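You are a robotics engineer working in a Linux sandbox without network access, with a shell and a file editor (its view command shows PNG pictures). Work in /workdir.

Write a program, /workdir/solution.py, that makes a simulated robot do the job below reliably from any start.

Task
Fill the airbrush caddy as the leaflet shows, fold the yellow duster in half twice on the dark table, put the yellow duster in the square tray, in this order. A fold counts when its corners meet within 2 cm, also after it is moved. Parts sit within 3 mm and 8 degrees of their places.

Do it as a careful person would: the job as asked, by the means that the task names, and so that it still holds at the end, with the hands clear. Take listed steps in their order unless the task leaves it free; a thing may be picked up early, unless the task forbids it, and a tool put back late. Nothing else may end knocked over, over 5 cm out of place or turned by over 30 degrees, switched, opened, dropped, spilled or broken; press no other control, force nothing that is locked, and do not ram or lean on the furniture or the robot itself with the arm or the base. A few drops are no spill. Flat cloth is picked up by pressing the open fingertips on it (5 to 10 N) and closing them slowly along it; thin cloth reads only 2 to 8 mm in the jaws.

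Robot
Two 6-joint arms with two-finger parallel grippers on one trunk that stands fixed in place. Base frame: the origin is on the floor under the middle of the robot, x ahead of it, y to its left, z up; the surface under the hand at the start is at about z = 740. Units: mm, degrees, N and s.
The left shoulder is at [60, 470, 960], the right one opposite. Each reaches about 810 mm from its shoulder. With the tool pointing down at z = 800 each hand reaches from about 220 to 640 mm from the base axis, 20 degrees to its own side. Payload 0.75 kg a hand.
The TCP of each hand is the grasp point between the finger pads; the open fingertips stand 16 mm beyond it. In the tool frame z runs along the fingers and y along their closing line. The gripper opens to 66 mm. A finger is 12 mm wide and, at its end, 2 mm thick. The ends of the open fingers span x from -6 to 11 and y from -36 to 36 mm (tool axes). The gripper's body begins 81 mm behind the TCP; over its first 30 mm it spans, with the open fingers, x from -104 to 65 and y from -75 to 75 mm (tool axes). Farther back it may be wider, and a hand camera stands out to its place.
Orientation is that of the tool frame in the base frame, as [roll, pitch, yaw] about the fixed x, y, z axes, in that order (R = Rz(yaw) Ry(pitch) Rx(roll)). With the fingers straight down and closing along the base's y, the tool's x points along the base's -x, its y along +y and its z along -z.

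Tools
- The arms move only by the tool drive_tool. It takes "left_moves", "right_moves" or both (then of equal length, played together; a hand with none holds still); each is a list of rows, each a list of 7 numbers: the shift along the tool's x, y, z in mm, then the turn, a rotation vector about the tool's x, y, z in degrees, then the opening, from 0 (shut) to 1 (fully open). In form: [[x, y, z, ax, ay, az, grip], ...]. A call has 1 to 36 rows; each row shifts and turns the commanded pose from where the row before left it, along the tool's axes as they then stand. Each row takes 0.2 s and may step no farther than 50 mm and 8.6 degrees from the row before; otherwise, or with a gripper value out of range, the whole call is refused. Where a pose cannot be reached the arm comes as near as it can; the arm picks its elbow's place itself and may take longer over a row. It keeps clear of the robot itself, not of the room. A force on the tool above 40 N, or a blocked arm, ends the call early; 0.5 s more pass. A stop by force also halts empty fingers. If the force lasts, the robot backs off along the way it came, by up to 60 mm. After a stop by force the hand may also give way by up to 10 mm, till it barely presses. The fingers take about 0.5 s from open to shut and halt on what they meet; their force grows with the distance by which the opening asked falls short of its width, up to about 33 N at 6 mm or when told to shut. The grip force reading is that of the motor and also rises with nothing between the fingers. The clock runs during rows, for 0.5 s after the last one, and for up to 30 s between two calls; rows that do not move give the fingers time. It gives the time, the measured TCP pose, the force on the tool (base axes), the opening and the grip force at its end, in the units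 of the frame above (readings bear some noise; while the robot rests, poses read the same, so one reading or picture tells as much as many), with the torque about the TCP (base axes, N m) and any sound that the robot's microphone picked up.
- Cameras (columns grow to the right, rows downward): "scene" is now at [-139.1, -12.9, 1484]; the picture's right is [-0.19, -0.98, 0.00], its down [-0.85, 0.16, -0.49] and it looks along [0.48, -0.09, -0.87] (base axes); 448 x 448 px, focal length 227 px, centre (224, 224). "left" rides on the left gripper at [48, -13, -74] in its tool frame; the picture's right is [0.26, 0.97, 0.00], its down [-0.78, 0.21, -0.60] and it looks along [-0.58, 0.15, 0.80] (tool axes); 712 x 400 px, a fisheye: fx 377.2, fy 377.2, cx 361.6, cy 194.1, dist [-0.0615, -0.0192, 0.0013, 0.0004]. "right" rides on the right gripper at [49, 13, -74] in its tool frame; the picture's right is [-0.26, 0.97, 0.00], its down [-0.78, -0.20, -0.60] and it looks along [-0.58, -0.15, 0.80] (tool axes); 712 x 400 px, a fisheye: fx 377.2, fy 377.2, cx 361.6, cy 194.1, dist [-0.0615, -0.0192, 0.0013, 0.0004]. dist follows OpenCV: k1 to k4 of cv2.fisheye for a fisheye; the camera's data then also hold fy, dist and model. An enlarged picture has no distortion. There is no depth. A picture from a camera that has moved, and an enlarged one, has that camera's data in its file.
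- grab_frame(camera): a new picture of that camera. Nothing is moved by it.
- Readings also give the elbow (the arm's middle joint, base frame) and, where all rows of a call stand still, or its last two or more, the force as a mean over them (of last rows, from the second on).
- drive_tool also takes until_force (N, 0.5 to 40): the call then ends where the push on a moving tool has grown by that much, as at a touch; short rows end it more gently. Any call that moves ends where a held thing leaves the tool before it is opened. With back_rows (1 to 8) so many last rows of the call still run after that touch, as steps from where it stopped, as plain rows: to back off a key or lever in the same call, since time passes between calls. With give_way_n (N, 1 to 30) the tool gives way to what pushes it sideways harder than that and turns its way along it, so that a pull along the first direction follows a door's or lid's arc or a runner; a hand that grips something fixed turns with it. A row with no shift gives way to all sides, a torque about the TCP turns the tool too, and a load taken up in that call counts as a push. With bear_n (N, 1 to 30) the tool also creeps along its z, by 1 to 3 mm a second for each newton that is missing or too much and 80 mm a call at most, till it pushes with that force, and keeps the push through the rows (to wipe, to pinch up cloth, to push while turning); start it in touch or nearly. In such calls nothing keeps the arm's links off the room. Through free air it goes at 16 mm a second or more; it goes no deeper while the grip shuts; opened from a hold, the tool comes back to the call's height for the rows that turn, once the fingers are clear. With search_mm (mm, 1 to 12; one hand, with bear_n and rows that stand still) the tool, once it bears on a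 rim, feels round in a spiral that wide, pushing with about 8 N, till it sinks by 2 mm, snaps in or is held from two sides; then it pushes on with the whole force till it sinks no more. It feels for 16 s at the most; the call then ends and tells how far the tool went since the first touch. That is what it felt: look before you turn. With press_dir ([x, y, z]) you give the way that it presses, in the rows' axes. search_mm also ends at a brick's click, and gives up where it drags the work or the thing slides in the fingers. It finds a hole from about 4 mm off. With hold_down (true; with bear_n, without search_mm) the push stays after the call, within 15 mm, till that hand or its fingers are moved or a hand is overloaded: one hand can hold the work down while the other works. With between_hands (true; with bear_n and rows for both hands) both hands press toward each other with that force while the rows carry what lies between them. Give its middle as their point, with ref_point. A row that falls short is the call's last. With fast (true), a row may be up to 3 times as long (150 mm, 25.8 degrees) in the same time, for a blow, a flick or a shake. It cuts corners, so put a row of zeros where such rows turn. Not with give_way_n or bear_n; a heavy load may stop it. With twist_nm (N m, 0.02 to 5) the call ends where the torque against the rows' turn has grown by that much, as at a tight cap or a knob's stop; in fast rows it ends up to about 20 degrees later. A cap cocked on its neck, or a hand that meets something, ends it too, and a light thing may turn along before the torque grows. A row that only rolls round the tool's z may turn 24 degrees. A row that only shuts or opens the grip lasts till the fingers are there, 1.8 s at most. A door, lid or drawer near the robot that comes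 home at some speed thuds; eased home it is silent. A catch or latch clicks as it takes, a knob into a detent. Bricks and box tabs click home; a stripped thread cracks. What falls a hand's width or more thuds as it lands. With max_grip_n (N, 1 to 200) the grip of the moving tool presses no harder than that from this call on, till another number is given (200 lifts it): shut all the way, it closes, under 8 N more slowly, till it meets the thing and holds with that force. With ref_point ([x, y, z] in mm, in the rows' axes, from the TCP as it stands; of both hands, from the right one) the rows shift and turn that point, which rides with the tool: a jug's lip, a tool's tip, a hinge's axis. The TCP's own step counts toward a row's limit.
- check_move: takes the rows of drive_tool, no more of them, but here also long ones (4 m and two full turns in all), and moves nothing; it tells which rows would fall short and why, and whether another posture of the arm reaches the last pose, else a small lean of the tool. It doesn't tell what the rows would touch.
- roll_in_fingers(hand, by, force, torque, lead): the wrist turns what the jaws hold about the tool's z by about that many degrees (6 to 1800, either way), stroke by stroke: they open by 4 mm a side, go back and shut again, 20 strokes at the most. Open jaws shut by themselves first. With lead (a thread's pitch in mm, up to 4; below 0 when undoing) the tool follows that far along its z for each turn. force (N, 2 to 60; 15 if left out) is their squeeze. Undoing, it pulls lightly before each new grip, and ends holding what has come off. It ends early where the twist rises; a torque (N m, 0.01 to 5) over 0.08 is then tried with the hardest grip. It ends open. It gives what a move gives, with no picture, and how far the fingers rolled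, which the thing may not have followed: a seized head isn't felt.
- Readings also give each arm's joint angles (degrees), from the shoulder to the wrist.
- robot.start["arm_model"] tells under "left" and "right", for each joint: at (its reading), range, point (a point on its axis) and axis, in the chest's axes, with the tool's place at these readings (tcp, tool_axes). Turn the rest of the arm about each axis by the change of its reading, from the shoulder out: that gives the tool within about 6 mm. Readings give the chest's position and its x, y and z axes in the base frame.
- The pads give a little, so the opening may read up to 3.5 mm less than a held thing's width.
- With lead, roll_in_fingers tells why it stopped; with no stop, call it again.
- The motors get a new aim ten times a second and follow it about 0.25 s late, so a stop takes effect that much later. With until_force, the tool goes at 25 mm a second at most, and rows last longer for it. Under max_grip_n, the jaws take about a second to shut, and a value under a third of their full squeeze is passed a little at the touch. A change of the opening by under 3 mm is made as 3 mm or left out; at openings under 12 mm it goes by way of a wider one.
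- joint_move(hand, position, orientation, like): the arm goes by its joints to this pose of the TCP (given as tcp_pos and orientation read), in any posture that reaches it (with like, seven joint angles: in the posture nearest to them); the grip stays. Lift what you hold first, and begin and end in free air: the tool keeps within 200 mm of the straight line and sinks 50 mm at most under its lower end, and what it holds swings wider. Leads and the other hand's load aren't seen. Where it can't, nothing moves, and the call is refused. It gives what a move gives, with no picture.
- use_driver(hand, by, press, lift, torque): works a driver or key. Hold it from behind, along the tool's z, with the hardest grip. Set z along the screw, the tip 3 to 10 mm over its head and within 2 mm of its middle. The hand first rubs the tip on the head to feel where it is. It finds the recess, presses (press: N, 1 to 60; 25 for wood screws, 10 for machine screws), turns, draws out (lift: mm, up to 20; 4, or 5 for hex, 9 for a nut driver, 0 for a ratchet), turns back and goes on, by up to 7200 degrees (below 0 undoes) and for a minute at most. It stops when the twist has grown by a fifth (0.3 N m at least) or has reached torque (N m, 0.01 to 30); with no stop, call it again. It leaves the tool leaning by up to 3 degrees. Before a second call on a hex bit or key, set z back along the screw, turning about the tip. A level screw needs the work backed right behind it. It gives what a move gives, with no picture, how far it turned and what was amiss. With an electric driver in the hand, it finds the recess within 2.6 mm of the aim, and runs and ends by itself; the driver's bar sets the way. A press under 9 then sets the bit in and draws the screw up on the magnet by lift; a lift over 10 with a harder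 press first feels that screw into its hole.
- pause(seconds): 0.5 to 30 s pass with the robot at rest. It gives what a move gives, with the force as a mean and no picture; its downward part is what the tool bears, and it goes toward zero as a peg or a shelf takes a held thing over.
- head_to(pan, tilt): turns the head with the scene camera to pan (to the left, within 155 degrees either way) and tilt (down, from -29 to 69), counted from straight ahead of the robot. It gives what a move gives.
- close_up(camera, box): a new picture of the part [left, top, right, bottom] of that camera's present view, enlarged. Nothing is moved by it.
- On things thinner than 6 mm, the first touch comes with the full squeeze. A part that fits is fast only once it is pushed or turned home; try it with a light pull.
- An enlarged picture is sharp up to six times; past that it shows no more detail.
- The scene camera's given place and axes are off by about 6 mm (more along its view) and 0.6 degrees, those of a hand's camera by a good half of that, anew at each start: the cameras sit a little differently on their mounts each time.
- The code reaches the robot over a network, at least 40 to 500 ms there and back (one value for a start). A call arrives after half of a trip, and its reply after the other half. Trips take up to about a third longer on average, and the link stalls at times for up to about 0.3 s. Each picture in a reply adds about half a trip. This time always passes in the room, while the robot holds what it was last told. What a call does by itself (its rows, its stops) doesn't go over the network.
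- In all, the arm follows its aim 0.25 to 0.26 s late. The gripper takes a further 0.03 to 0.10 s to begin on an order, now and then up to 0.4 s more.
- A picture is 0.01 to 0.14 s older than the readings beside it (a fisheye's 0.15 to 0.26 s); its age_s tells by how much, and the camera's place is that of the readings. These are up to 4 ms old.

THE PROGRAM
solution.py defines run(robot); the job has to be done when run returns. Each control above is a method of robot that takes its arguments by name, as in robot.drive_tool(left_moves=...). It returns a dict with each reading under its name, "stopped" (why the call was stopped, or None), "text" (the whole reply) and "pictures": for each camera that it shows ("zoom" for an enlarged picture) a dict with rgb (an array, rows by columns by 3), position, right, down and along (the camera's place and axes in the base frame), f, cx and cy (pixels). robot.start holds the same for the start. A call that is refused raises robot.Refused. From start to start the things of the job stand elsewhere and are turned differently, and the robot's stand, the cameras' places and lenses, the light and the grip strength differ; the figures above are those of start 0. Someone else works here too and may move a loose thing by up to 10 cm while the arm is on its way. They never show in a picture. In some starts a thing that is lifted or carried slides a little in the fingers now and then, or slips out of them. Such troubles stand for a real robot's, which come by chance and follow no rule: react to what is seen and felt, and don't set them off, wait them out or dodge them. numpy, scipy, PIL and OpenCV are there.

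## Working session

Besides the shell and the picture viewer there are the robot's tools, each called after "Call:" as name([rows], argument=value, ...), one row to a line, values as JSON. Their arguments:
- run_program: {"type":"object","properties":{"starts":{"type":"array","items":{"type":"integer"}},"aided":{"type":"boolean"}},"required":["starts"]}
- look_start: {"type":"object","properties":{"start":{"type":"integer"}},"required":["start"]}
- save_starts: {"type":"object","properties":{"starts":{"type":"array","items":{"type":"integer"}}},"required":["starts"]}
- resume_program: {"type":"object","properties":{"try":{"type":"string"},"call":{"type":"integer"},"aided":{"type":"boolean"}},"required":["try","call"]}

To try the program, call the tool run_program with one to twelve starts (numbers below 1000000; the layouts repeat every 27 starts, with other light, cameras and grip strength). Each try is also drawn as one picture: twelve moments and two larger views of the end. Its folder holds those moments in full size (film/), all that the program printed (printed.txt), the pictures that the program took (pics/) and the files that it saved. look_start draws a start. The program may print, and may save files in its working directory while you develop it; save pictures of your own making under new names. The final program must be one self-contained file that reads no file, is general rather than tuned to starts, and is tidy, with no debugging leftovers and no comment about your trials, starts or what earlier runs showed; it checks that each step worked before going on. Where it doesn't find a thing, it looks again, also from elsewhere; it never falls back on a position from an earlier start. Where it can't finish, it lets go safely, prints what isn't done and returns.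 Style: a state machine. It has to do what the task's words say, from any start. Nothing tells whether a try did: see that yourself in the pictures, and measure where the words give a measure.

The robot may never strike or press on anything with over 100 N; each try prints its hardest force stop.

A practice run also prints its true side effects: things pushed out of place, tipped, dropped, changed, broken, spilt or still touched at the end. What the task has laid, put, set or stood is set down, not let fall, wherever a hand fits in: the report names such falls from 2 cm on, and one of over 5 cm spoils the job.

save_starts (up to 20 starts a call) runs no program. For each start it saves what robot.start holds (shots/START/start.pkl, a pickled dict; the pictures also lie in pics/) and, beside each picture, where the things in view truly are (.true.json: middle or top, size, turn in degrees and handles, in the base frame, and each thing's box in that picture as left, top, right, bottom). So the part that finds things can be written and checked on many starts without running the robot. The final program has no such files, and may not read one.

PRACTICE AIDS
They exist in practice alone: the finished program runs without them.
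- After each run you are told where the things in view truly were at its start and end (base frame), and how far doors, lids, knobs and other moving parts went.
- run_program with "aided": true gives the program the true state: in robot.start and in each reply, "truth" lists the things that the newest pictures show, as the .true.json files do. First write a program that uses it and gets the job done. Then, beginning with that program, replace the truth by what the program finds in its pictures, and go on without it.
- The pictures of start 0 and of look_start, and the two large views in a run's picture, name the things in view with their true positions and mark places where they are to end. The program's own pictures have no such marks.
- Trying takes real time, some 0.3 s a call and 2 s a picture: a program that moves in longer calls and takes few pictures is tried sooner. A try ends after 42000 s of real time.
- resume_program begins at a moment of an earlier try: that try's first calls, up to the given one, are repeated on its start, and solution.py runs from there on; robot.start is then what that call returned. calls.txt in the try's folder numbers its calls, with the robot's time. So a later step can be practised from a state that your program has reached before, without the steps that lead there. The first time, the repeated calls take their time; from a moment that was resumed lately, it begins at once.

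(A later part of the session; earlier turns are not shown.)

View /workdir/dev/m0.png

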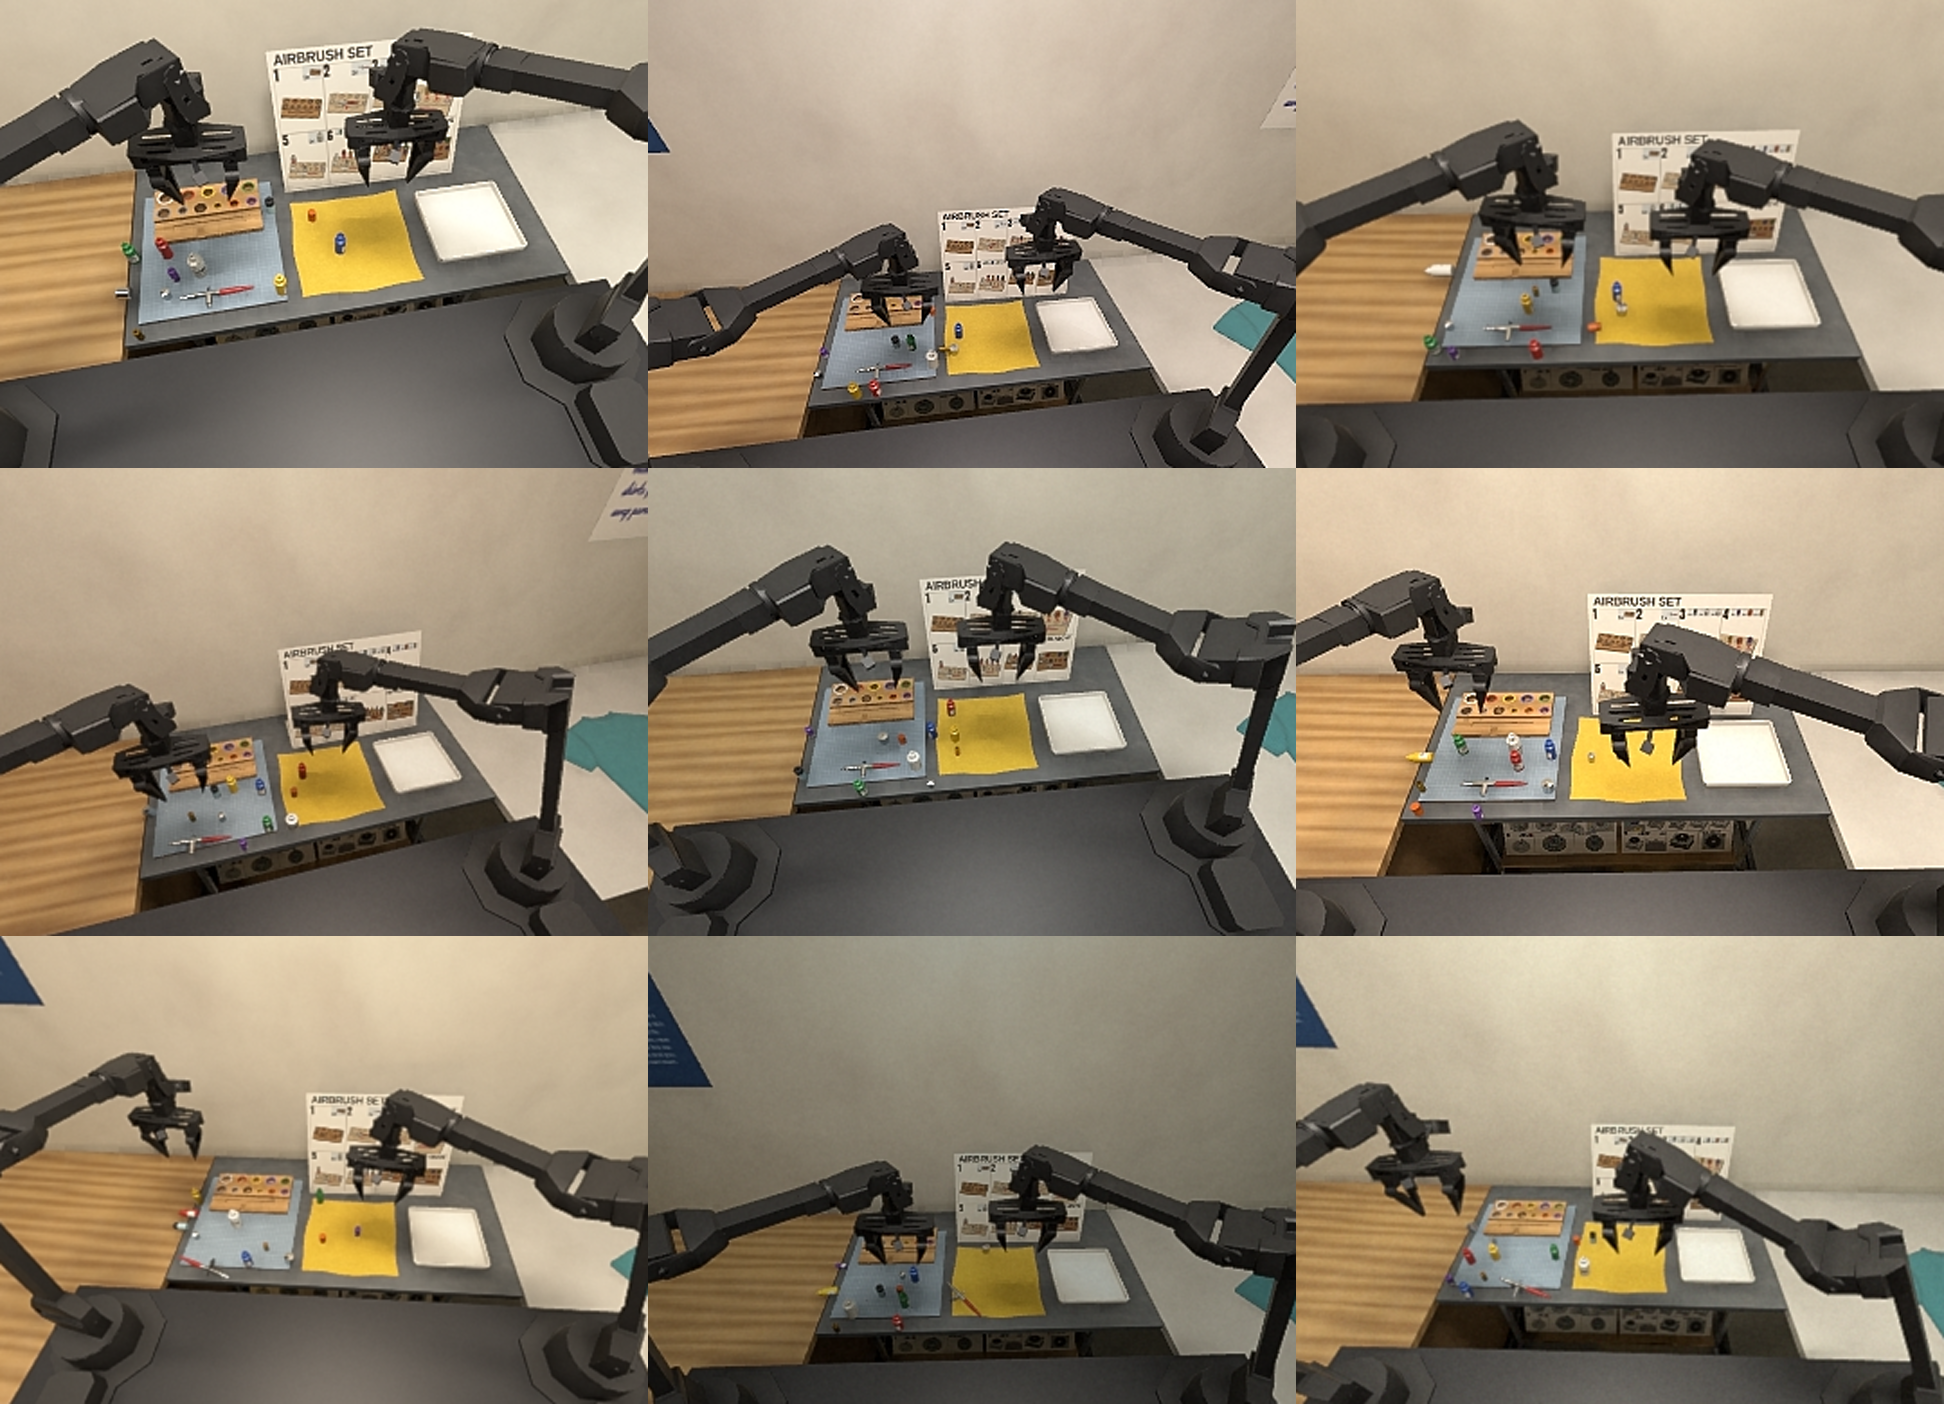

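```bash
cd /workdir; cat > dev/sum.py <<'E'
import json,pickle
for s in range(27):
    d=pickle.load(open(f'shots/{s}/start.pkl','rb'))
    th={}
    for c in ['scene','left','right']:
        for t in json.load(open(f'shots/{s}/pics/000_{c}.true.json'))['things']: th[t['name']]=t
    b=th['airbrush project board']
    print('==',s,'board',b['centre'][:2],b['yaw'],'n',len(th), 'cad',th.get('airbrush caddy',{}).get('centre'))
    for n,t in th.items():
        if t.get('tilt',0)>3 or n=='airbrush': print('     ',n,t.get('centre'),t.get('yaw'),t.get('tilt'))
E
python3 dev/sum.py
cat > solution.py <<'E'
import numpy as np, cv2
def run(robot):
    s=robot.start
    r=robot.joint_move(hand='right',position=[330,-480,1050],orientation=[180,0,180])
    print(r['text'])
    r=robot.joint_move(hand='left',position=[330,520,1050],orientation=[180,0,180])
    r=robot.head_to(pan=-10,tilt=42)
    print(r['text']); print(r.keys(), r['pictures'].keys())
    r=robot.grab_frame(camera='scene')
    p=r['pictures']['scene']
    def pr(P):
        d=np.array(P)-p['position']; z=d@p['along']
        return p['cx']+p['f']*(d@p['right'])/z, p['cy']+p['f']*(d@p['down'])/z
    for P,w in [([640,-190,880],75),([640,-100,900],37),([640,-280,900],37),([640,-100,800],37),([640,-280,800],37),([550,140,760],37),([400,140,760],70)]:
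        u,v=pr(P)
        r=robot.close_up(camera='scene',box=[int(u-w),int(v-w),int(u+w),int(v+w)])
        print(r['text'], {k:(v if k!='rgb' else v.shape) for k,v in r['pictures']['zoom'].items()})
E
```

```text
== 0 board [461.0, 140.0] -90.0 n 16 cad None
      airbrush [317.0, 130.0, 756.0] -90.0 0
      large colour cup [366.0, 322.0, 753.0] -6.0 90
== 1 board [511.0, 190.0] -90.0 n 16 cad None
      airbrush [367.0, 180.0, 756.0] -90.0 0
      brass hose coupler [429.0, 13.0, 748.0] -12.0 87
== 2 board [511.0, 240.0] -90.0 n 16 cad None
      airbrush [367.0, 230.0, 756.0] -90.0 0
      cleaner bottle [559.0, 452.0, 755.0] 0.0 90
      nozzle pot [383.0, 59.0, 750.0] -178.0 85
== 3 board [511.0, 140.0] -90.0 n 16 cad None
      airbrush [342.0, 180.0, 756.0] -97.0 0
      cleaner bottle [342.0, -49.0, 775.0] -89.0 5
      large colour cup [475.0, 307.0, 758.0] -17.0 23
== 4 board [461.0, 240.0] -90.0 n 16 cad None
      airbrush [317.0, 230.0, 756.0] -90.0 0
      blue paint bottle [423.0, 69.0, 772.0] 170.0 5
== 5 board [561.0, 290.0] -90.0 n 16 cad None
      airbrush [417.0, 280.0, 756.0] -90.0 0
      yellow paint bottle [514.0, 471.0, 752.0] 0.0 90
== 6 board [461.0, 290.0] -90.0 n 16 cad None
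      airbrush [293.0, 366.0, 761.0] 73.0 37
      red paint bottle [468.0, 473.0, 752.0] -178.0 90
      moisture trap [420.0, 482.0, 750.0] -2.0 90
== 7 board [511.0, 240.0] -90.0 n 16 cad None
      airbrush [387.0, 36.0, 748.0] -140.0 0
      yellow paint bottle [427.0, 422.0, 752.0] -171.0 90
      needle oil bottle [528.0, 414.0, 749.0] -11.0 90
== 8 board [561.0, 340.0] -90.0 n 15 cad None
      airbrush [375.0, 286.0, 749.0] -106.0 25
      large colour cup [609.0, 507.0, 759.0] 78.0 25
== 9 board [511.0, 290.0] -90.0 n 15 cad [602.0, 290.0, 760.0]
      airbrush [367.0, 280.0, 756.0] -90.0 0
== 10 board [561.0, 190.0] -90.0 n 16 cad None
      airbrush [382.0, 193.0, 756.0] -118.0 0
== 11 board [561.0, 290.0] -90.0 n 15 cad None
      airbrush [417.0, 280.0, 756.0] -90.0 0
      small colour cup [359.0, 381.0, 748.0] -90.0 90
== 12 board [461.0, 290.0] -90.0 n 16 cad None
      airbrush [317.0, 280.0, 756.0] -90.0 0
== 13 board [511.0, 290.0] -90.0 n 16 cad None
      airbrush [367.0, 280.0, 756.0] -90.0 0
== 14 board [461.0, 290.0] -90.0 n 16 cad None
      airbrush [298.0, 142.0, 756.0] -70.0 0
      nozzle pot [265.0, 297.0, 750.0] 92.0 90
== 15 board [511.0, 140.0] -90.0 n 16 cad None
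      airbrush [504.0, 329.0, 746.0] 164.0 0
      large colour cup [317.0, 25.0, 753.0] 91.0 90
== 16 board [511.0, 190.0] -90.0 n 16 cad None
      airbrush [367.0, 180.0, 756.0] -90.0 0
== 17 board [561.0, 340.0] -90.0 n 16 cad None
      airbrush [377.0, 500.0, 751.0] 88.0 21
      small colour cup [627.0, 520.0, 748.0] -178.0 90
      brass hose coupler [376.0, 167.0, 747.0] -2.0 90
== 18 board [461.0, 340.0] -90.0 n 16 cad None
      airbrush [317.0, 330.0, 756.0] -90.0 0
== 19 board [561.0, 190.0] -90.0 n 16 cad None
      airbrush [417.0, 180.0, 756.0] -90.0 0
      green paint bottle [412.0, 371.0, 752.0] -1.0 90
== 20 board [461.0, 290.0] -90.0 n 16 cad None
      airbrush [317.0, 129.0, 753.0] 63.0 15
      nozzle pot [515.0, 110.0, 750.0] 9.0 89
== 21 board [461.0, 190.0] -90.0 n 16 cad None
      airbrush [334.0, 358.0, 751.0] 14.0 21
      green paint bottle [492.0, 371.0, 752.0] 0.0 90
== 22 board [461.0, 190.0] -90.0 n 16 cad None
      airbrush [317.0, 180.0, 756.0] -90.0 0
      cleaner bottle [431.0, 378.0, 755.0] -5.0 90
      moisture trap [341.0, 5.0, 751.0] -177.0 88
      nozzle pot [268.0, 328.0, 749.0] -111.0 90
== 23 board [461.0, 190.0] -90.0 n 16 cad None
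      airbrush [317.0, 180.0, 756.0] -90.0 0
      green paint bottle [356.0, 374.0, 752.0] 178.0 90
      large colour cup [500.0, 2.0, 754.0] -176.0 86
== 24 board [461.0, 190.0] -90.0 n 16 cad [552.0, 190.0, 760.0]
      airbrush [317.0, 180.0, 756.0] -90.0 0
== 25 board [511.0, 240.0] -90.0 n 16 cad None
      airbrush [302.0, 327.0, 746.0] 95.0 180
      green paint bottle [415.0, 430.0, 752.0] 173.0 90Traceback (most recent call last):
  File "/workdir/dev/sum.py", line 7, in <module>
    b=th['airbrush project board']
      ~~^^^^^^^^^^^^^^^^^^^^^^^^^^
KeyError: 'airbrush project board'
```

Call:
run_program(starts=[0], aided=true)

```text
start 0: the program ran to its end; ended at 7 s after 11 calls; force stops 0; side effects: none; picture: runs/003_start0/film.png
truly, at the start (base frame, mm): airbrush middle [317.0, 130.0, 756.0], turned -90.0 degrees; red paint bottle middle [449.0, 233.0, 781.0], turned 158.0 degrees; yellow paint bottle middle [312.0, -1.0, 781.0], turned 14.0 degrees; blue paint bottle middle [399.0, -141.0, 772.0], turned 3.0 degrees; green paint bottle middle [458.0, 307.0, 771.0], turned -106.0 degrees; cleaner bottle middle [391.0, 164.0, 784.0], turned -75.0 degrees; large colour cup middle [366.0, 322.0, 753.0], turned -6.0 degrees; small colour cup middle [342.0, 232.0, 763.0], turned 159.0 degrees; moisture trap middle [533.0, -3.0, 772.0], turned -95.0 degrees; brass hose coupler middle [263.0, 286.0, 755.0], turned -59.0 degrees; nozzle pot middle [499.0, -94.0, 755.0], turned 35.0 degrees; needle oil bottle middle [383.0, 215.0, 771.0], turned 180.0 degrees; yellow duster middle [422.0, -174.0, 741.0], its own corners [[555.0, -310.0, 741.0], [559.0, -50.0, 741.0], [296.0, -43.0, 741.0], [292.0, -303.0, 741.0]], 100%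 lying open; dark table top [500.0, -150.0, 740.0], turned -90.0 degrees; square tray top [421.0, -445.0, 744.0], turned 90.0 degrees; airbrush project board middle [461.0, 140.0, 745.0], turned -90.0 degrees
truly, at the end (base frame, mm): airbrush middle [317.0, 130.0, 756.0], turned -90.0 degrees; red paint bottle middle [449.0, 233.0, 781.0], turned 158.0 degrees; yellow paint bottle middle [312.0, -1.0, 781.0], turned 14.0 degrees; blue paint bottle middle [399.0, -141.0, 772.0], turned 3.0 degrees; green paint bottle middle [458.0, 307.0, 771.0], turned -106.0 degrees; cleaner bottle middle [391.0, 164.0, 784.0], turned -75.0 degrees; large colour cup middle [366.0, 322.0, 753.0], turned -6.0 degrees; small colour cup middle [342.0, 232.0, 763.0], turned 159.0 degrees; moisture trap middle [533.0, -3.0, 772.0], turned -95.0 degrees; brass hose coupler middle [263.0, 286.0, 755.0], turned -59.0 degrees; nozzle pot middle [499.0, -94.0, 755.0], turned 35.0 degrees; needle oil bottle middle [383.0, 215.0, 771.0], turned 180.0 degrees; yellow duster middle [422.0, -174.0, 741.0], its own corners [[555.0, -310.0, 741.0], [559.0, -50.0, 741.0], [296.0, -43.0, 741.0], [292.0, -303.0, 741.0]], 100% lying open; dark table top [500.0, -150.0, 740.0], turned -90.0 degrees; square tray top [421.0, -445.0, 744.0], turned 90.0 degrees; square tray middle [421.0, -445.0, 751.0], turned -90.0 degrees
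_tcp_pos', 'left_orientation', 'left_wrist_force', 'left_wrist_torque', 'left_opening', 'left_grasp_force', 'left_joint angles', 'left_elbow', 'right_tcp_pos', 'right_orientation', 'right_wrist_force', 'right_wrist_torque', 'right_opening', 'right_grasp_force', 'right_joint angles', 'right_elbow', 'chest position', 'chest axes', 'head pan, tilt', 'truth', 'pictures']) dict_keys([])
2.99 times; it has an f, cx and cy of its own {'position': array([-120.4,  -15.2, 1509.4]), 'right': array([-0.1729, -0.9849,  0.    ]), 'down': array([-0.6595,  0.1158, -0.7427]), 'along': array([ 0.7315, -0.1284, -0.6696]), 'f': 677.6, 'cx': 197.1, 'cy': 262.8, 'age_s': 0.017, 'rgb': (448, 448, 3)}
6.05 times; it has an f, cx and cy of its own {'position': array([-120.4,  -15.2, 1509.4]), 'right': array([-0.1729, -0.9849,  0.    ]), 'down': array([-0.6595,  0.1158, -0.7427]), 'along': array([ 0.7315, -0.1284, -0.6696]), 'f': 1373.5, 'cx': 296.6, 'cy': 308.8, 'age_s': 0.041, 'rgb': (448, 448, 3)}
6.05 times; it has an f, cx and cy of its own {'position': array([-120.4,  -15.2, 1509.4]), 'right': array([-0.1729, -0.9849,  0.    ]), 'down': array([-0.6595,  0.1158, -0.7427]), 'along': array([ 0.7315, -0.1284, -0.6696]), 'f': 1373.5, 'cx': 48.4, 'cy': 339.0, 'age_s': 0.041, 'rgb': (448, 448, 3)}
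6.05 times; it has an f, cx and cy of its own {'position': array([-120.4,  -15.2, 1509.4]), 'right': array([-0.1729, -0.9849,  0.    ]), 'down': array([-0.6595,  0.1158, -0.7427]), 'along': array([ 0.7315, -0.1284, -0.6696]), 'f': 1373.5, 'cx': 290.6, 'cy': 205.8, 'age_s': 0.032, 'rgb': (448, 448, 3)}
6.05 times; it has an f, cx and cy of its own {'position': array([-120.4,  -15.2, 1509.4]), 'right': array([-0.1729, -0.9849,  0.    ]), 'down': array([-0.6595,  0.1158, -0.7427]), 'along': array([ 0.7315, -0.1284, -0.6696]), 'f': 1373.5, 'cx': 60.5, 'cy': 236.1, 'age_s': 0.045, 'rgb': (448, 448, 3)}
6.05 times; it has an f, cx and cy of its own {'position': array([-120.4,  -15.2, 1509.4]), 'right': array([-0.1729, -0.9849,  0.    ]), 'down': array([-0.6595,  0.1158, -0.7427]), 'along': array([ 0.7315, -0.1284, -0.6696]), 'f': 1373.5, 'cx': 605.4, 'cy': 42.4, 'age_s': 0.022, 'rgb': (448, 448, 3)}
3.20 times; it has an f, cx and cy of its own {'position': array([-120.4,  -15.2, 1509.4]), 'right': array([-0.1729, -0.9849,  0.    ]), 'down': array([-0.6595,  0.1158, -0.7427]), 'along': array([ 0.7315, -0.1284, -0.6696]), 'f': 726.0, 'cx': 428.8, 'cy': 32.0, 'age_s': 0.046, 'rgb': (448, 448, 3)}
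```

```bash
cd /workdir; ls -R runs/003_start0; cat runs/003_start0/calls.txt; head -c 2500 runs/003_start0/printed.txt; python3 -c "
import cv2,numpy as np,glob
f=sorted(glob.glob('runs/003_start0/pics/*zoom*.png'));print(f)
I=[cv2.resize(cv2.imread(x),None,fx=1.5,fy=1.5,interpolation=cv2.INTER_CUBIC) for x in f]
cv2.imwrite('dev/a.png',np.vstack([np.hstack([I[1],I[2],I[0]]),np.hstack([I[3],I[4],I[5]])]))
"
```

```text
runs/003_start0:
calls.txt
film
film.png
pics
printed.txt
solution.py

runs/003_start0/film:
00_0s.png
01_0s.png
02_5s.png
03_5s.png
04_5s.png
05_5s.png
06_5s.png
07_5s.png
08_5s.png
09_5s.png
10_7s.png
11_7s.png

runs/003_start0/pics:
000_left.json
000_left.png
000_right.json
000_right.png
000_scene.json
000_scene.png
005_scene.json
005_scene.png
006_zoom.json
006_zoom.png
007_zoom.json
007_zoom.png
008_zoom.json
008_zoom.png
009_zoom.json
009_zoom.png
010_zoom.json
010_zoom.png
011_zoom.json
011_zoom.png
012_zoom.json
012_zoom.png
1 1.6 s joint_move
2 3.7 s joint_move
3 5.0 s head_to
4 5.2 s grab_frame
5 5.4 s close_up
6 5.5 s close_up
7 5.8 s close_up
8 6.0 s close_up
9 6.2 s close_up
10 6.4 s close_up
11 6.6 s close_up
time_s: 1.6
left_tcp_pos: [341.4, 91.2, 1025.1]
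left_orientation: [178.9, -0.9, 179.8]
left_wrist_force: [0.9, -0.6, 0.7]
left_wrist_torque: [0.01, -0.03, 0.0]
left_opening: 65.9
left_grasp_force: 0.1
left_joint angles: [53.4, 24.1, 0.0, 62.9, 0.1, 94.3, 53.1]
left_elbow: [166.2, 328.0, 1208.9]
right_tcp_pos: [332.0, -479.2, 1045.1]
right_orientation: [-180.0, -0.9, 179.9]
right_wrist_force: [5.0, -0.2, 1.9]
right_wrist_torque: [-0.03, -0.06, -0.12]
right_opening: 65.9
right_grasp_force: 0.1
right_joint angles: [-2.0, -15.7, 0.0, 109.5, 0.0, 87.1, -2.0]
right_elbow: [36.0, -469.0, 1265.1]
chest position: [0.1, 0.1, 960.0]
chest axes: [[1.0, -0.0001, 0.0], [0.0001, 1.0, 0.0], [0.0, 0.0, 1.0]]
head pan, tilt: [-10.7, 60.4]
time_s: 5.0
left_tcp_pos: [331.0, 518.7, 1044.9]
left_orientation: [-179.8, -1.1, 179.7]
left_wrist_force: [5.2, -0.7, 2.1]
left_wrist_torque: [-0.02, 0.03, 0.08]
left_opening: 65.9
left_grasp_force: 0.1
left_joint angles: [-10.2, -15.0, 0.0, 108.9, 0.0, 87.3, -10.5]
left_elbow: [40.0, 466.0, 1265.1]
right_tcp_pos: [331.2, -479.4, 1045.0]
right_orientation: [179.9, -1.0, -180.0]
right_wrist_force: [4.6, 0.5, 1.5]
right_wrist_torque: [-0.05, -0.07, -0.11]
right_opening: 65.9
right_grasp_force: 0.1
right_joint angles: [-2.0, -15.8, 0.0, 109.6, 0.0, 87.2, -2.0]
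right_elbow: [36.0, -469.0, 1265.1]
chest position: [0.1, 0.1, 960.0]
chest axes: [[1.0, 0.0, 0.0], [0.0, 1.0, 0.0], [0.0, 0.0, 1.0]]
head pan, tilt: [-10.0, 42.0]
dict_keys(['stopped', 'text', 'time_s', 'left_tcp_pos', 'left_orientation', 'left_wrist_force', 'left_wrist_torque', 'left_opening', 'left_grasp_force', 'left_joint angles', 'left_elbow', 'right_tcp_pos', 'right_orientation', 'right_wrist_force', 'right_wrist_torque', 'right_opening', 'right_grasp_force', 'right_joint angles', 'right_elbow', 'chest position', 'chest axes', 'head pan, tilt', 'truth', 'pictures']) dict_keys([])
2.99 times; it has an f, cx and cy of its own {'position': array([-120.4,  -15.2, 1509.4]), 'right': array([-0.1729, -0.9849,  0.    ]), 'down': array([-0.6595,  0.1158, -0.7427]), 'along': array([ 0.7315, -0.1284, -0.6696]), 'f': 677.6, 'cx': 197.1, 'cy': 262.8, 'age_s': 0.017, 'rgb': (448, 448, 3)}
6.05 times; it has an f, cx and cy of its own {'position': array([-120.4,  -15.2, 1509.4]), 'right': array([-0.1729, -0.9849,  0.    ]), 'down': array([-0.6595,  0.1158, -0.7427]), 'along': array([ 0.7315, -0.1284, -0.6696]), 'f': 1373.5, 'cx': 296.6, 'cy': 308.8, 'age_s': 0.041, 'rgb': (448, 448, 3)}
6.05 ['runs/003_start0/pics/006_zoom.png', 'runs/003_start0/pics/007_zoom.png', 'runs/003_start0/pics/008_zoom.png', 'runs/003_start0/pics/009_zoom.png', 'runs/003_start0/pics/010_zoom.png', 'runs/003_start0/pics/011_zoom.png', 'runs/003_start0/pics/012_zoom.png']
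```

View /workdir/dev/a.png

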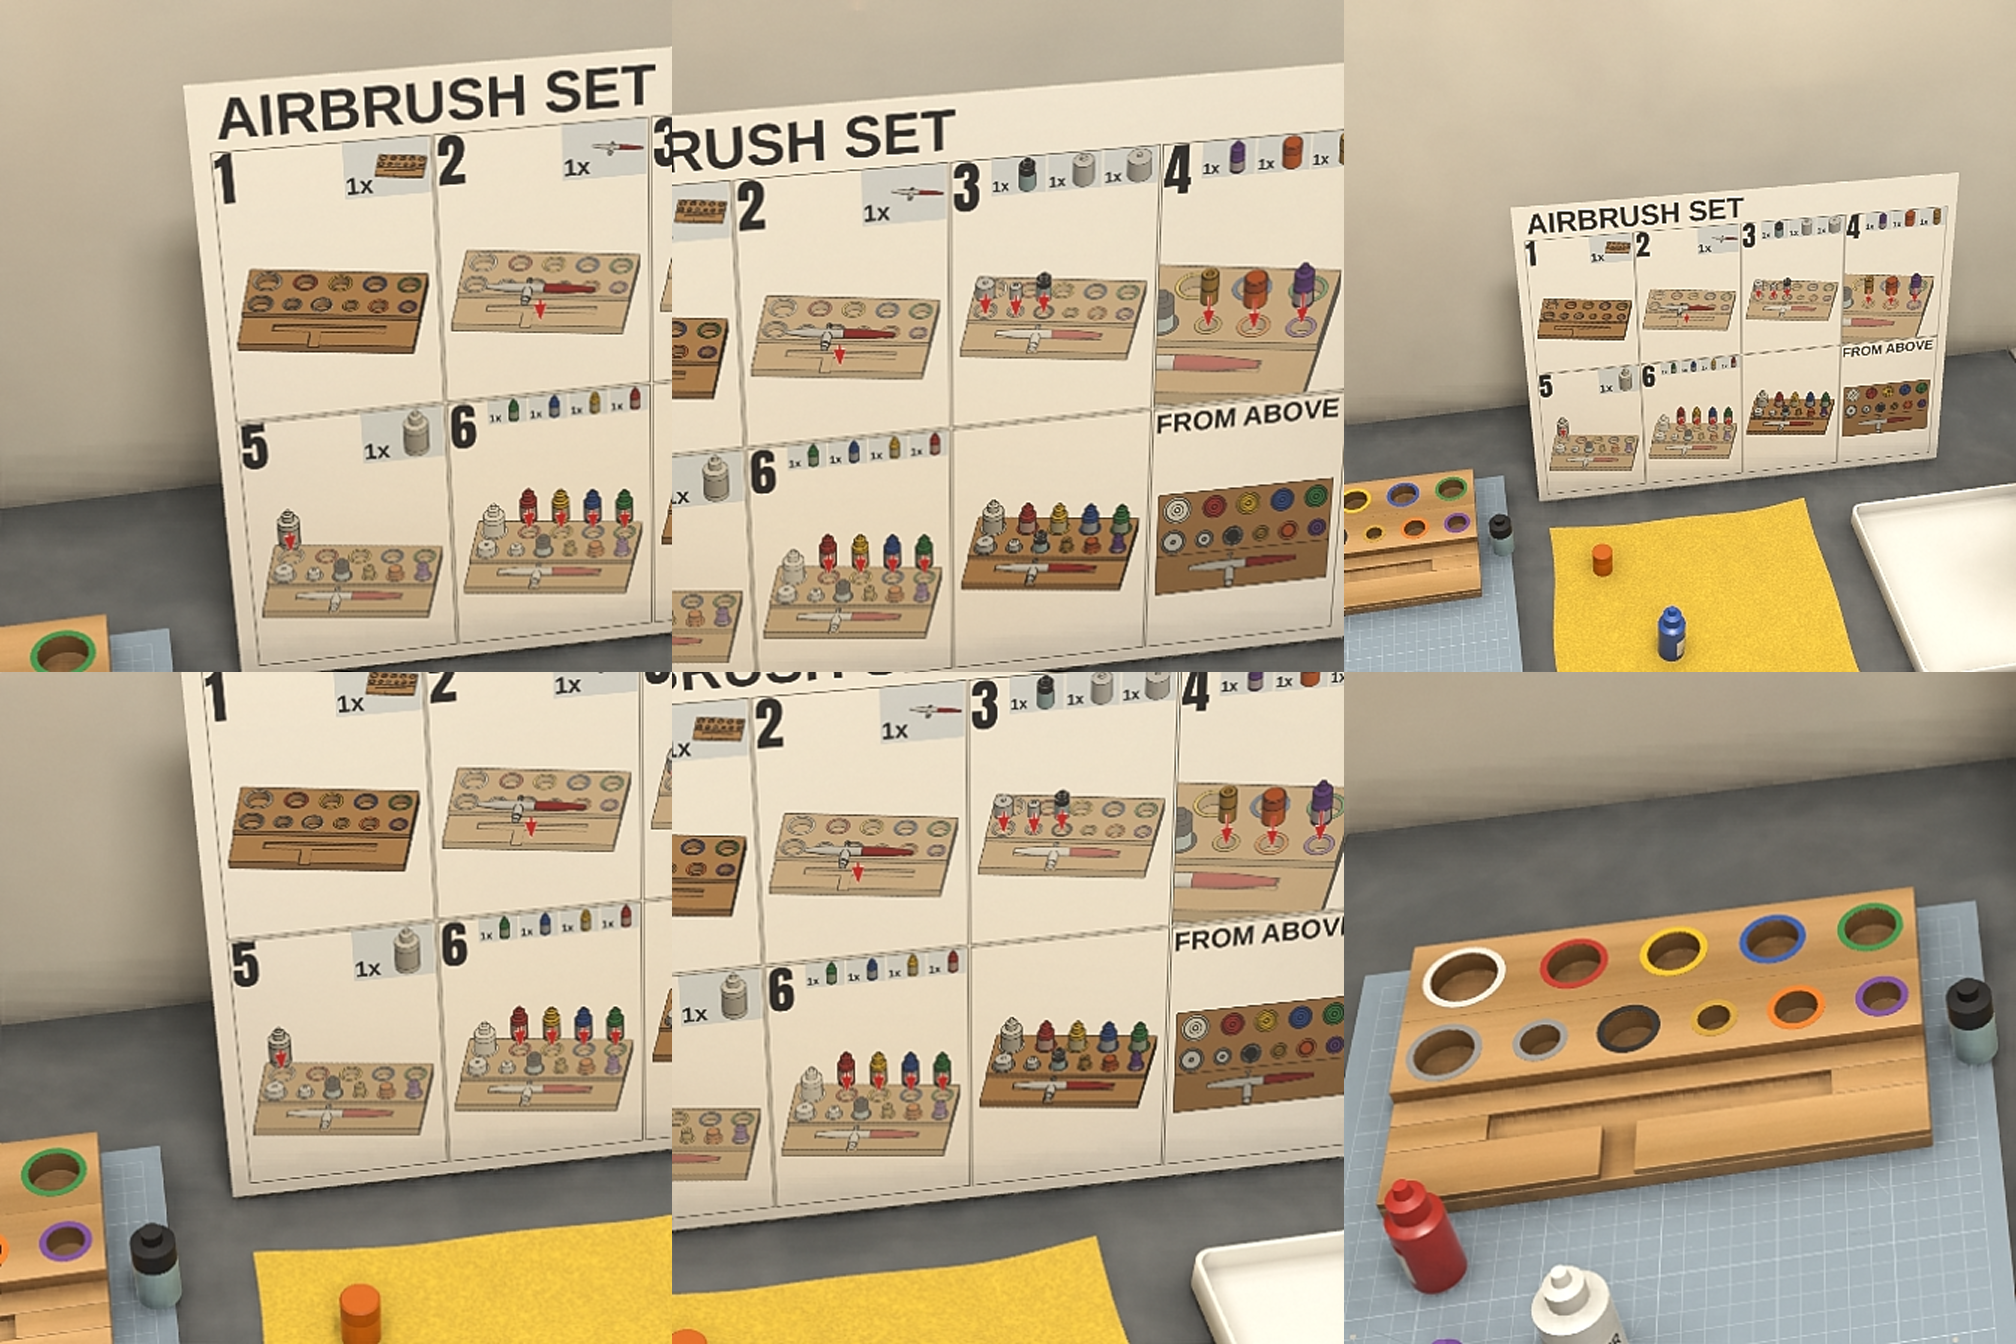

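```bash
cd /workdir; cat > dev/base.py <<'E'
import numpy as np, cv2, pickle, time, os, sys
from scipy.spatial.transform import Rotation as Rot
def R_of(o): return Rot.from_euler('xyz',o,degrees=True).as_matrix()
def down(yaw=0,pitch=0,roll=0):
    # pitch>0: fingers lean forward (away from camera side)
    return Rot.from_euler('z',yaw,degrees=True).as_matrix()@Rot.from_euler('y',-pitch,degrees=True).as_matrix()@Rot.from_euler('x',roll,degrees=True).as_matrix()@np.diag([-1.,1,-1])
class Rec:
    def __init__(s,robot):
        s.robot=robot; s.log=[]; s.last=robot.start; s.grip={'left':1,'right':1}
    def call(s,name,tag=None,**k):
        t=time.time(); r=getattr(s.robot,name)(**k)
        if 'left_tcp_pos' in r: s.last=r
        e={a:b for a,b in s.last.items() if a not in('pictures','text','truth')}
        e.update(name=name,tag=tag,args=k,pictures=r.get('pictures'),text=r['text'],truth=r.get('truth'),wall=time.time()-t)
        s.log.append(e); return r
    def pose(s,h): return np.array(s.last[h+'_tcp_pos']),R_of(s.last[h+'_orientation'])
    def rows(s,h,p,R,g=None,step=25,astep=6,hold=0):
        p0,R0=s.pose(h)
        if g is not None: s.grip[h]=g
        rv=Rot.from_matrix(R0.T@R).as_rotvec(degrees=True)
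        n=int(max(1,np.ceil(np.linalg.norm(p-p0)/step),np.ceil(np.linalg.norm(rv)/astep)))
        out=[]
        for i in range(n):
            Ri=R0@Rot.from_rotvec(rv*i/n,degrees=True).as_matrix()
            out.append([*map(float,Ri.T@(p-p0)/n),*map(float,rv/n),s.grip[h]])
        return out+[[0,0,0,0,0,0,s.grip[h]]]*hold
    def go(s,h,p,R,g=None,step=25,astep=6,hold=0,tag=None,**k):
        return s.call('drive_tool',tag=tag,**{h+'_moves':s.rows(h,np.array(p,float),R,g,step,astep,hold)},**k)
    def zoom(s,view,P,w,tag=None):
        p=view; d=np.array(P)-p['position']; z=d@p['along']
        u,v=p['cx']+p['f']*(d@p['right'])/z, p['cy']+p['f']*(d@p['down'])/z
        u=np.clip(u,w,448-w);v=np.clip(v,w,448-w)
        return s.call('close_up',tag=tag,camera='scene',box=[int(u-w),int(v-w),int(u-w)+2*w,int(v-w)+2*w])
    def save(s,n='log.pkl'): pickle.dump(s.log,open(n,'wb'))
E
cat > dev/e1.py <<'E'
def run(robot):
    print(os.getcwd(), sys.version, os.listdir('.'), os.path.exists('/workdir/dev/base.py'))
    c=Rec(robot)
    c.call('joint_move',hand='right',position=[330,-480,1050],orientation=[180,0,180])
    c.call('head_to',pan=10,tilt=45)
    v=c.call('grab_frame',camera='scene')['pictures']['scene']
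    for p,R in [([520,140,900],down()),([520,140,900],down()),([520,140,850],down()),([500,140,850],down()),([520,140,850],down()),([520,160,850],down()),([520,140,850],down()),([520,140,850],down(30)),([520,140,850],down(-30)),([550,140,850],down(0,-30))]:
        r=c.go('left',p,R)
        pp,RR=c.pose('left')
        print(p,np.round(pp-p,1),np.round(Rot.from_matrix(RR@R.T).as_rotvec(degrees=True),1),r['left_wrist_force'],list(r['pictures']),r['stopped'],round(c.log[-1]['wall'],1),r['time_s'])
        r=c.call('grab_frame',camera='left')
        print(round(c.log[-1]['wall'],1))
    r=c.call('close_up',camera='left',box=[256,100,456,300]); print(r['text'],{k:(v if k!='rgb' else v.shape) for k,v in r['pictures']['zoom'].items()})
    r=c.call('close_up',camera='left',box=[0,0,712,400]); print(r['text'],{k:(v if k!='rgb' else v.shape) for k,v in r['pictures']['zoom'].items()})
    for yaw in [0,90,-45]:
        c.go('left',[330,100,1100],down(0,0),step=40)
        c.go('left',[330,100,1100],down(-yaw,45*(yaw!=90),45*(yaw==90)))
        c.zoom(v,c.pose('left')[0]-c.pose('left')[1][:,2]*50,45)
    c.save()
E
cat dev/base.py dev/e1.py > solution.py
```

```text
(no output)
```

Call:
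run_program(starts=[0])

```text
start 0: the program ran to its end; ended at 39 s after 34 calls; force stops 0; side effects: none; picture: runs/004_start0/film.png
truly, at the start (base frame, mm): airbrush middle [317.0, 130.0, 756.0], turned -90.0 degrees; red paint bottle middle [449.0, 233.0, 781.0], turned 158.0 degrees; yellow paint bottle middle [312.0, -1.0, 781.0], turned 14.0 degrees; blue paint bottle middle [399.0, -141.0, 772.0], turned 3.0 degrees; green paint bottle middle [458.0, 307.0, 771.0], turned -106.0 degrees; cleaner bottle middle [391.0, 164.0, 784.0], turned -75.0 degrees; large colour cup middle [366.0, 322.0, 753.0], turned -6.0 degrees; small colour cup middle [342.0, 232.0, 763.0], turned 159.0 degrees; moisture trap middle [533.0, -3.0, 772.0], turned -95.0 degrees; brass hose coupler middle [263.0, 286.0, 755.0], turned -59.0 degrees; nozzle pot middle [499.0, -94.0, 755.0], turned 35.0 degrees; needle oil bottle middle [383.0, 215.0, 771.0], turned 180.0 degrees; yellow duster middle [422.0, -174.0, 741.0], its own corners [[555.0, -310.0, 741.0], [559.0, -50.0, 741.0], [296.0, -43.0, 741.0], [292.0, -303.0, 741.0]], 100% lying open; dark table top [500.0, -150.0, 740.0], turned -90.0 degrees; square tray top [421.0, -445.0, 744.0], turned 90.0 degrees; airbrush project board middle [461.0, 140.0, 745.0], turned -90.0 degrees
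truly, at the end (base frame, mm): airbrush middle [317.0, 130.0, 756.0], turned -90.0 degrees; red paint bottle middle [449.0, 233.0, 781.0], turned 158.0 degrees; yellow paint bottle middle [312.0, -1.0, 781.0], turned 14.0 degrees; blue paint bottle middle [399.0, -141.0, 772.0], turned 3.0 degrees; green paint bottle middle [458.0, 307.0, 771.0], turned -106.0 degrees; cleaner bottle middle [391.0, 164.0, 784.0], turned -75.0 degrees; large colour cup middle [366.0, 322.0, 753.0], turned -6.0 degrees; moisture trap middle [533.0, -3.0, 772.0], turned -95.0 degrees; nozzle pot middle [499.0, -94.0, 755.0], turned 35.0 degrees; needle oil bottle middle [383.0, 215.0, 771.0], turned 180.0 degrees; yellow duster middle [422.0, -174.0, 741.0], its own corners [[555.0, -310.0, 741.0], [559.0, -50.0, 741.0], [296.0, -43.0, 741.0], [292.0, -303.0, 741.0]], 100% lying open; dark table top [500.0, -150.0, 740.0], turned -90.0 degrees; square tray top [421.0, -445.0, 744.0], turned 90.0 degrees; square tray middle [421.0, -445.0, 751.0], turned -90.0 degrees; airbrush project board middle [461.0, 140.0, 745.0], turned -90.0 degrees; airbrush caddy middle [552.0, 140.0, 760.0], turned -90.0 degrees
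/workdir/runs/004_start0 3.13.15 (main, Aug  5 2026, 12:25:43) [GCC 15.3.0] ['.link', 'solution.py', 'printed.txt', 'pics'] True
[520, 140, 900] [-2.3 -1.6  0.9] [-0.1  0.4  0.1] [-11.0, 9.0, -2.0] [] None 6.9 5.7
1.8
[520, 140, 900] [ 0.3 -2.2  0.2] [-0.1  0.  -0.2] [-1.0, 0.2, 1.3] [] None 2.4 6.7
1.7
[520, 140, 850] [ 2.4 -3.5  6.1] [-0.4 -0.6 -0.2] [1.2, -2.5, 1.5] [] None 3.3 8.2
2.2
[500, 140, 850] [  2.4   8.7 -15.5] [0.8 1.1 0.4] [10.3, -7.5, -0.7] [] None 2.2 9.2
1.8
[520, 140, 850] [-5.3 -1.5  9.3] [-0.3 -0.4  0.2] [-8.2, 5.9, 0.1] [] None 2.2 10.4
1.6
[520, 160, 850] [ 1.2 -0.6 -7.3] [ 0.2  0.4 -0.2] [10.0, -6.3, -1.2] [] None 2.9 11.4
1.7
[520, 140, 850] [0.1 2.2 7.2] [-0.5 -0.6 -0.4] [-10.5, 7.1, -0.7] [] None 2.8 12.5
1.8
[520, 140, 850] [2.1 0.6 0.9] [ 0.1 -0.   0.1] [-10.1, 8.5, -0.1] [] None 4.2 14.5
2.1
[520, 140, 850] [ 1.6  0.1 -2.8] [0.2 0.2 1. ] [1.8, -1.3, -0.2] [] None 6.4 17.6
1.6
[550, 140, 850] [-24.   -3.2  -0.7] [ -5.8 -21.2 -21.5] [-5.0, 3.9, 0.3] [] None 3.2 19.1
1.6
3.35 times; it has an f, cx and cy of its own {'position': array([486.4, 140.8, 930.2]), 'right': array([0.1289, 0.9917, 0.008 ]), 'down': array([ 0.8727, -0.1172,  0.4739]), 'along': array([ 0.4709, -0.0541, -0.8806]), 'f': 1261.8, 'cx': 377.0, 'cy': 333.6, 'age_s': 0.204, 'rgb': (712, 712, 3)}
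0.44 times; it has an f, cx and cy of its own {'position': array([486.4, 140.8, 930.3]), 'right': array([0.1289, 0.9917, 0.008 ]), 'down': array([ 0.8727, -0.1172,  0.4739]), 'along': array([ 0.4709, -0.0541, -0.8806]), 'f': 166.0, 'cx': 355.9, 'cy': 355.9, 'age_s': 0.191, 'rgb': (712, 712, 3)}
```

```bash
cd /workdir; python3 -c "
import pickle,numpy as np,cv2
L=pickle.load(open('runs/004_start0/log.pkl','rb'))
for e in L:
    if e['name']=='drive_tool': print(e['left_joint angles'],e['left_tcp_pos'],e['left_orientation'],round(e['wall'],1), [l for l in e['text'].split('\n') if not l.startswith(('left_','right_','chest','head','time'))])
P=[list(e['pictures'].values())[0]['rgb'][:,:,::-1] for e in L if e['pictures']]
print([p.shape for p in P])
a=np.hstack([P[1],P[3]]);b=np.hstack([P[11],P[12]]); c=np.hstack([cv2.resize(p,(474,474)) for p in P[13:16]]); c=np.pad(c,((0,0),(0,2),(0,0)))
cv2.imwrite('dev/a.png',np.vstack([a,b,c]))
"
```

```text
[35.8, 49.4, 0.0, 42.5, 0.3, 88.5, 35.8] [517.7, 138.4, 900.9] [-179.9, -0.4, -179.9] 6.9 ["left joints allow a turn about the tool's z of: [210.0, -140.0]"]
[35.8, 49.8, 0.0, 41.8, 0.1, 88.4, 35.6] [520.3, 137.8, 900.2] [-179.9, 0.0, 179.8] 2.4 ["left joints allow a turn about the tool's z of: [210.0, -140.0]"]
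[35.8, 51.2, 0.0, 47.5, 0.0, 80.6, 35.5] [522.4, 136.5, 856.1] [-179.6, 0.6, 179.8] 3.3 ["left joints allow a turn about the tool's z of: [210.0, -140.0]"]
[36.0, 48.0, 0.0, 57.8, 0.0, 75.5, 36.4] [502.4, 148.7, 834.5] [179.2, -1.1, -179.6] 2.2 ["left joints allow a turn about the tool's z of: [210.0, -130.0]"]
[36.1, 49.1, 0.0, 51.0, 0.0, 79.4, 36.2] [514.7, 138.5, 859.3] [-179.7, 0.4, -179.8] 2.2 ["left joints allow a turn about the tool's z of: [210.0, -140.0]"]
[34.0, 49.1, 0.0, 54.2, 0.0, 77.1, 33.7] [521.2, 159.4, 842.7] [179.8, -0.4, 179.8] 2.9 ["left joints allow a turn about the tool's z of: [200.0, -140.0]"]
[35.4, 49.5, 0.0, 50.6, 0.1, 79.1, 35.0] [520.1, 142.2, 857.2] [-179.5, 0.6, 179.6] 2.8 ["left joints allow a turn about the tool's z of: [210.0, -140.0]"]
[35.5, 51.4, 0.0, 48.1, -0.1, 80.5, 65.6] [522.1, 140.6, 850.9] [179.9, 0.1, -149.9] 4.2 ["left joints allow a turn about the tool's z of: [240.0, -110.0]"]
[35.6, 52.0, 0.0, 47.8, -0.1, 80.6, 6.5] [521.6, 140.1, 847.2] [179.9, -0.3, 151.0] 6.4 ["left joints allow a turn about the tool's z of: [180.0, -170.0]"]
[34.4, 68.9, 0.0, 14.4, 3.5, 104.3, 12.8] [526.0, 136.8, 849.3] [-178.3, -8.2, 157.7] 3.2 ['left hand out of reach, approached as far as the arm can: row 3 (row 3: joint 2 at its end (1 is at the shoulder); short by 6.0 mm and 6.0 degrees)', "left joints allow a turn about the tool's z of: [180.0, -160.0]"]
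[54.0, 23.0, 0.0, 52.7, -0.4, 105.6, 53.9] [330.6, 100.5, 1087.8] [178.8, -0.4, -179.9] 5.8 ["left joints allow a turn about the tool's z of: [230.0, -120.0]"]
[71.1, 6.5, 0.0, 84.2, -43.7, 76.1, 77.7] [328.9, 97.6, 1107.1] [-179.1, 45.3, -178.9] 4.9 ["left joints allow a turn about the tool's z of: [250.0, -90.0]"]
[54.3, 21.7, 0.0, 51.5, -0.5, 106.3, 54.3] [327.3, 101.3, 1103.8] [-179.9, 0.8, -179.8] 4.0 ["left joints allow a turn about the tool's z of: [220.0, -120.0]"]
[70.1, 6.9, 0.0, 85.3, -42.9, 74.9, -12.5] [333.7, 99.8, 1095.5] [135.8, 0.1, 90.5] 8.5 ["left joints allow a turn about the tool's z of: [160.0, -180.0]"]
[54.4, 22.4, 0.0, 50.8, -0.2, 106.9, 53.0] [326.3, 99.2, 1101.7] [179.9, 0.2, 178.7] 7.6 ["left joints allow a turn about the tool's z of: [220.0, -120.0]"]
[69.5, 30.5, 0.0, 48.7, -44.9, 115.4, 100.4] [332.8, 104.0, 1102.4] [179.8, 44.9, -134.4] 6.2 ["left joints allow a turn about the tool's z of: [270.0, -70.0]"]
[(448, 448, 3), (400, 712, 3), (400, 712, 3), (400, 712, 3), (400, 712, 3), (400, 712, 3), (400, 712, 3), (400, 712, 3), (400, 712, 3), (400, 712, 3), (400, 712, 3), (712, 712, 3), (712, 712, 3), (448, 448, 3), (448, 448, 3), (448, 448, 3)]
```

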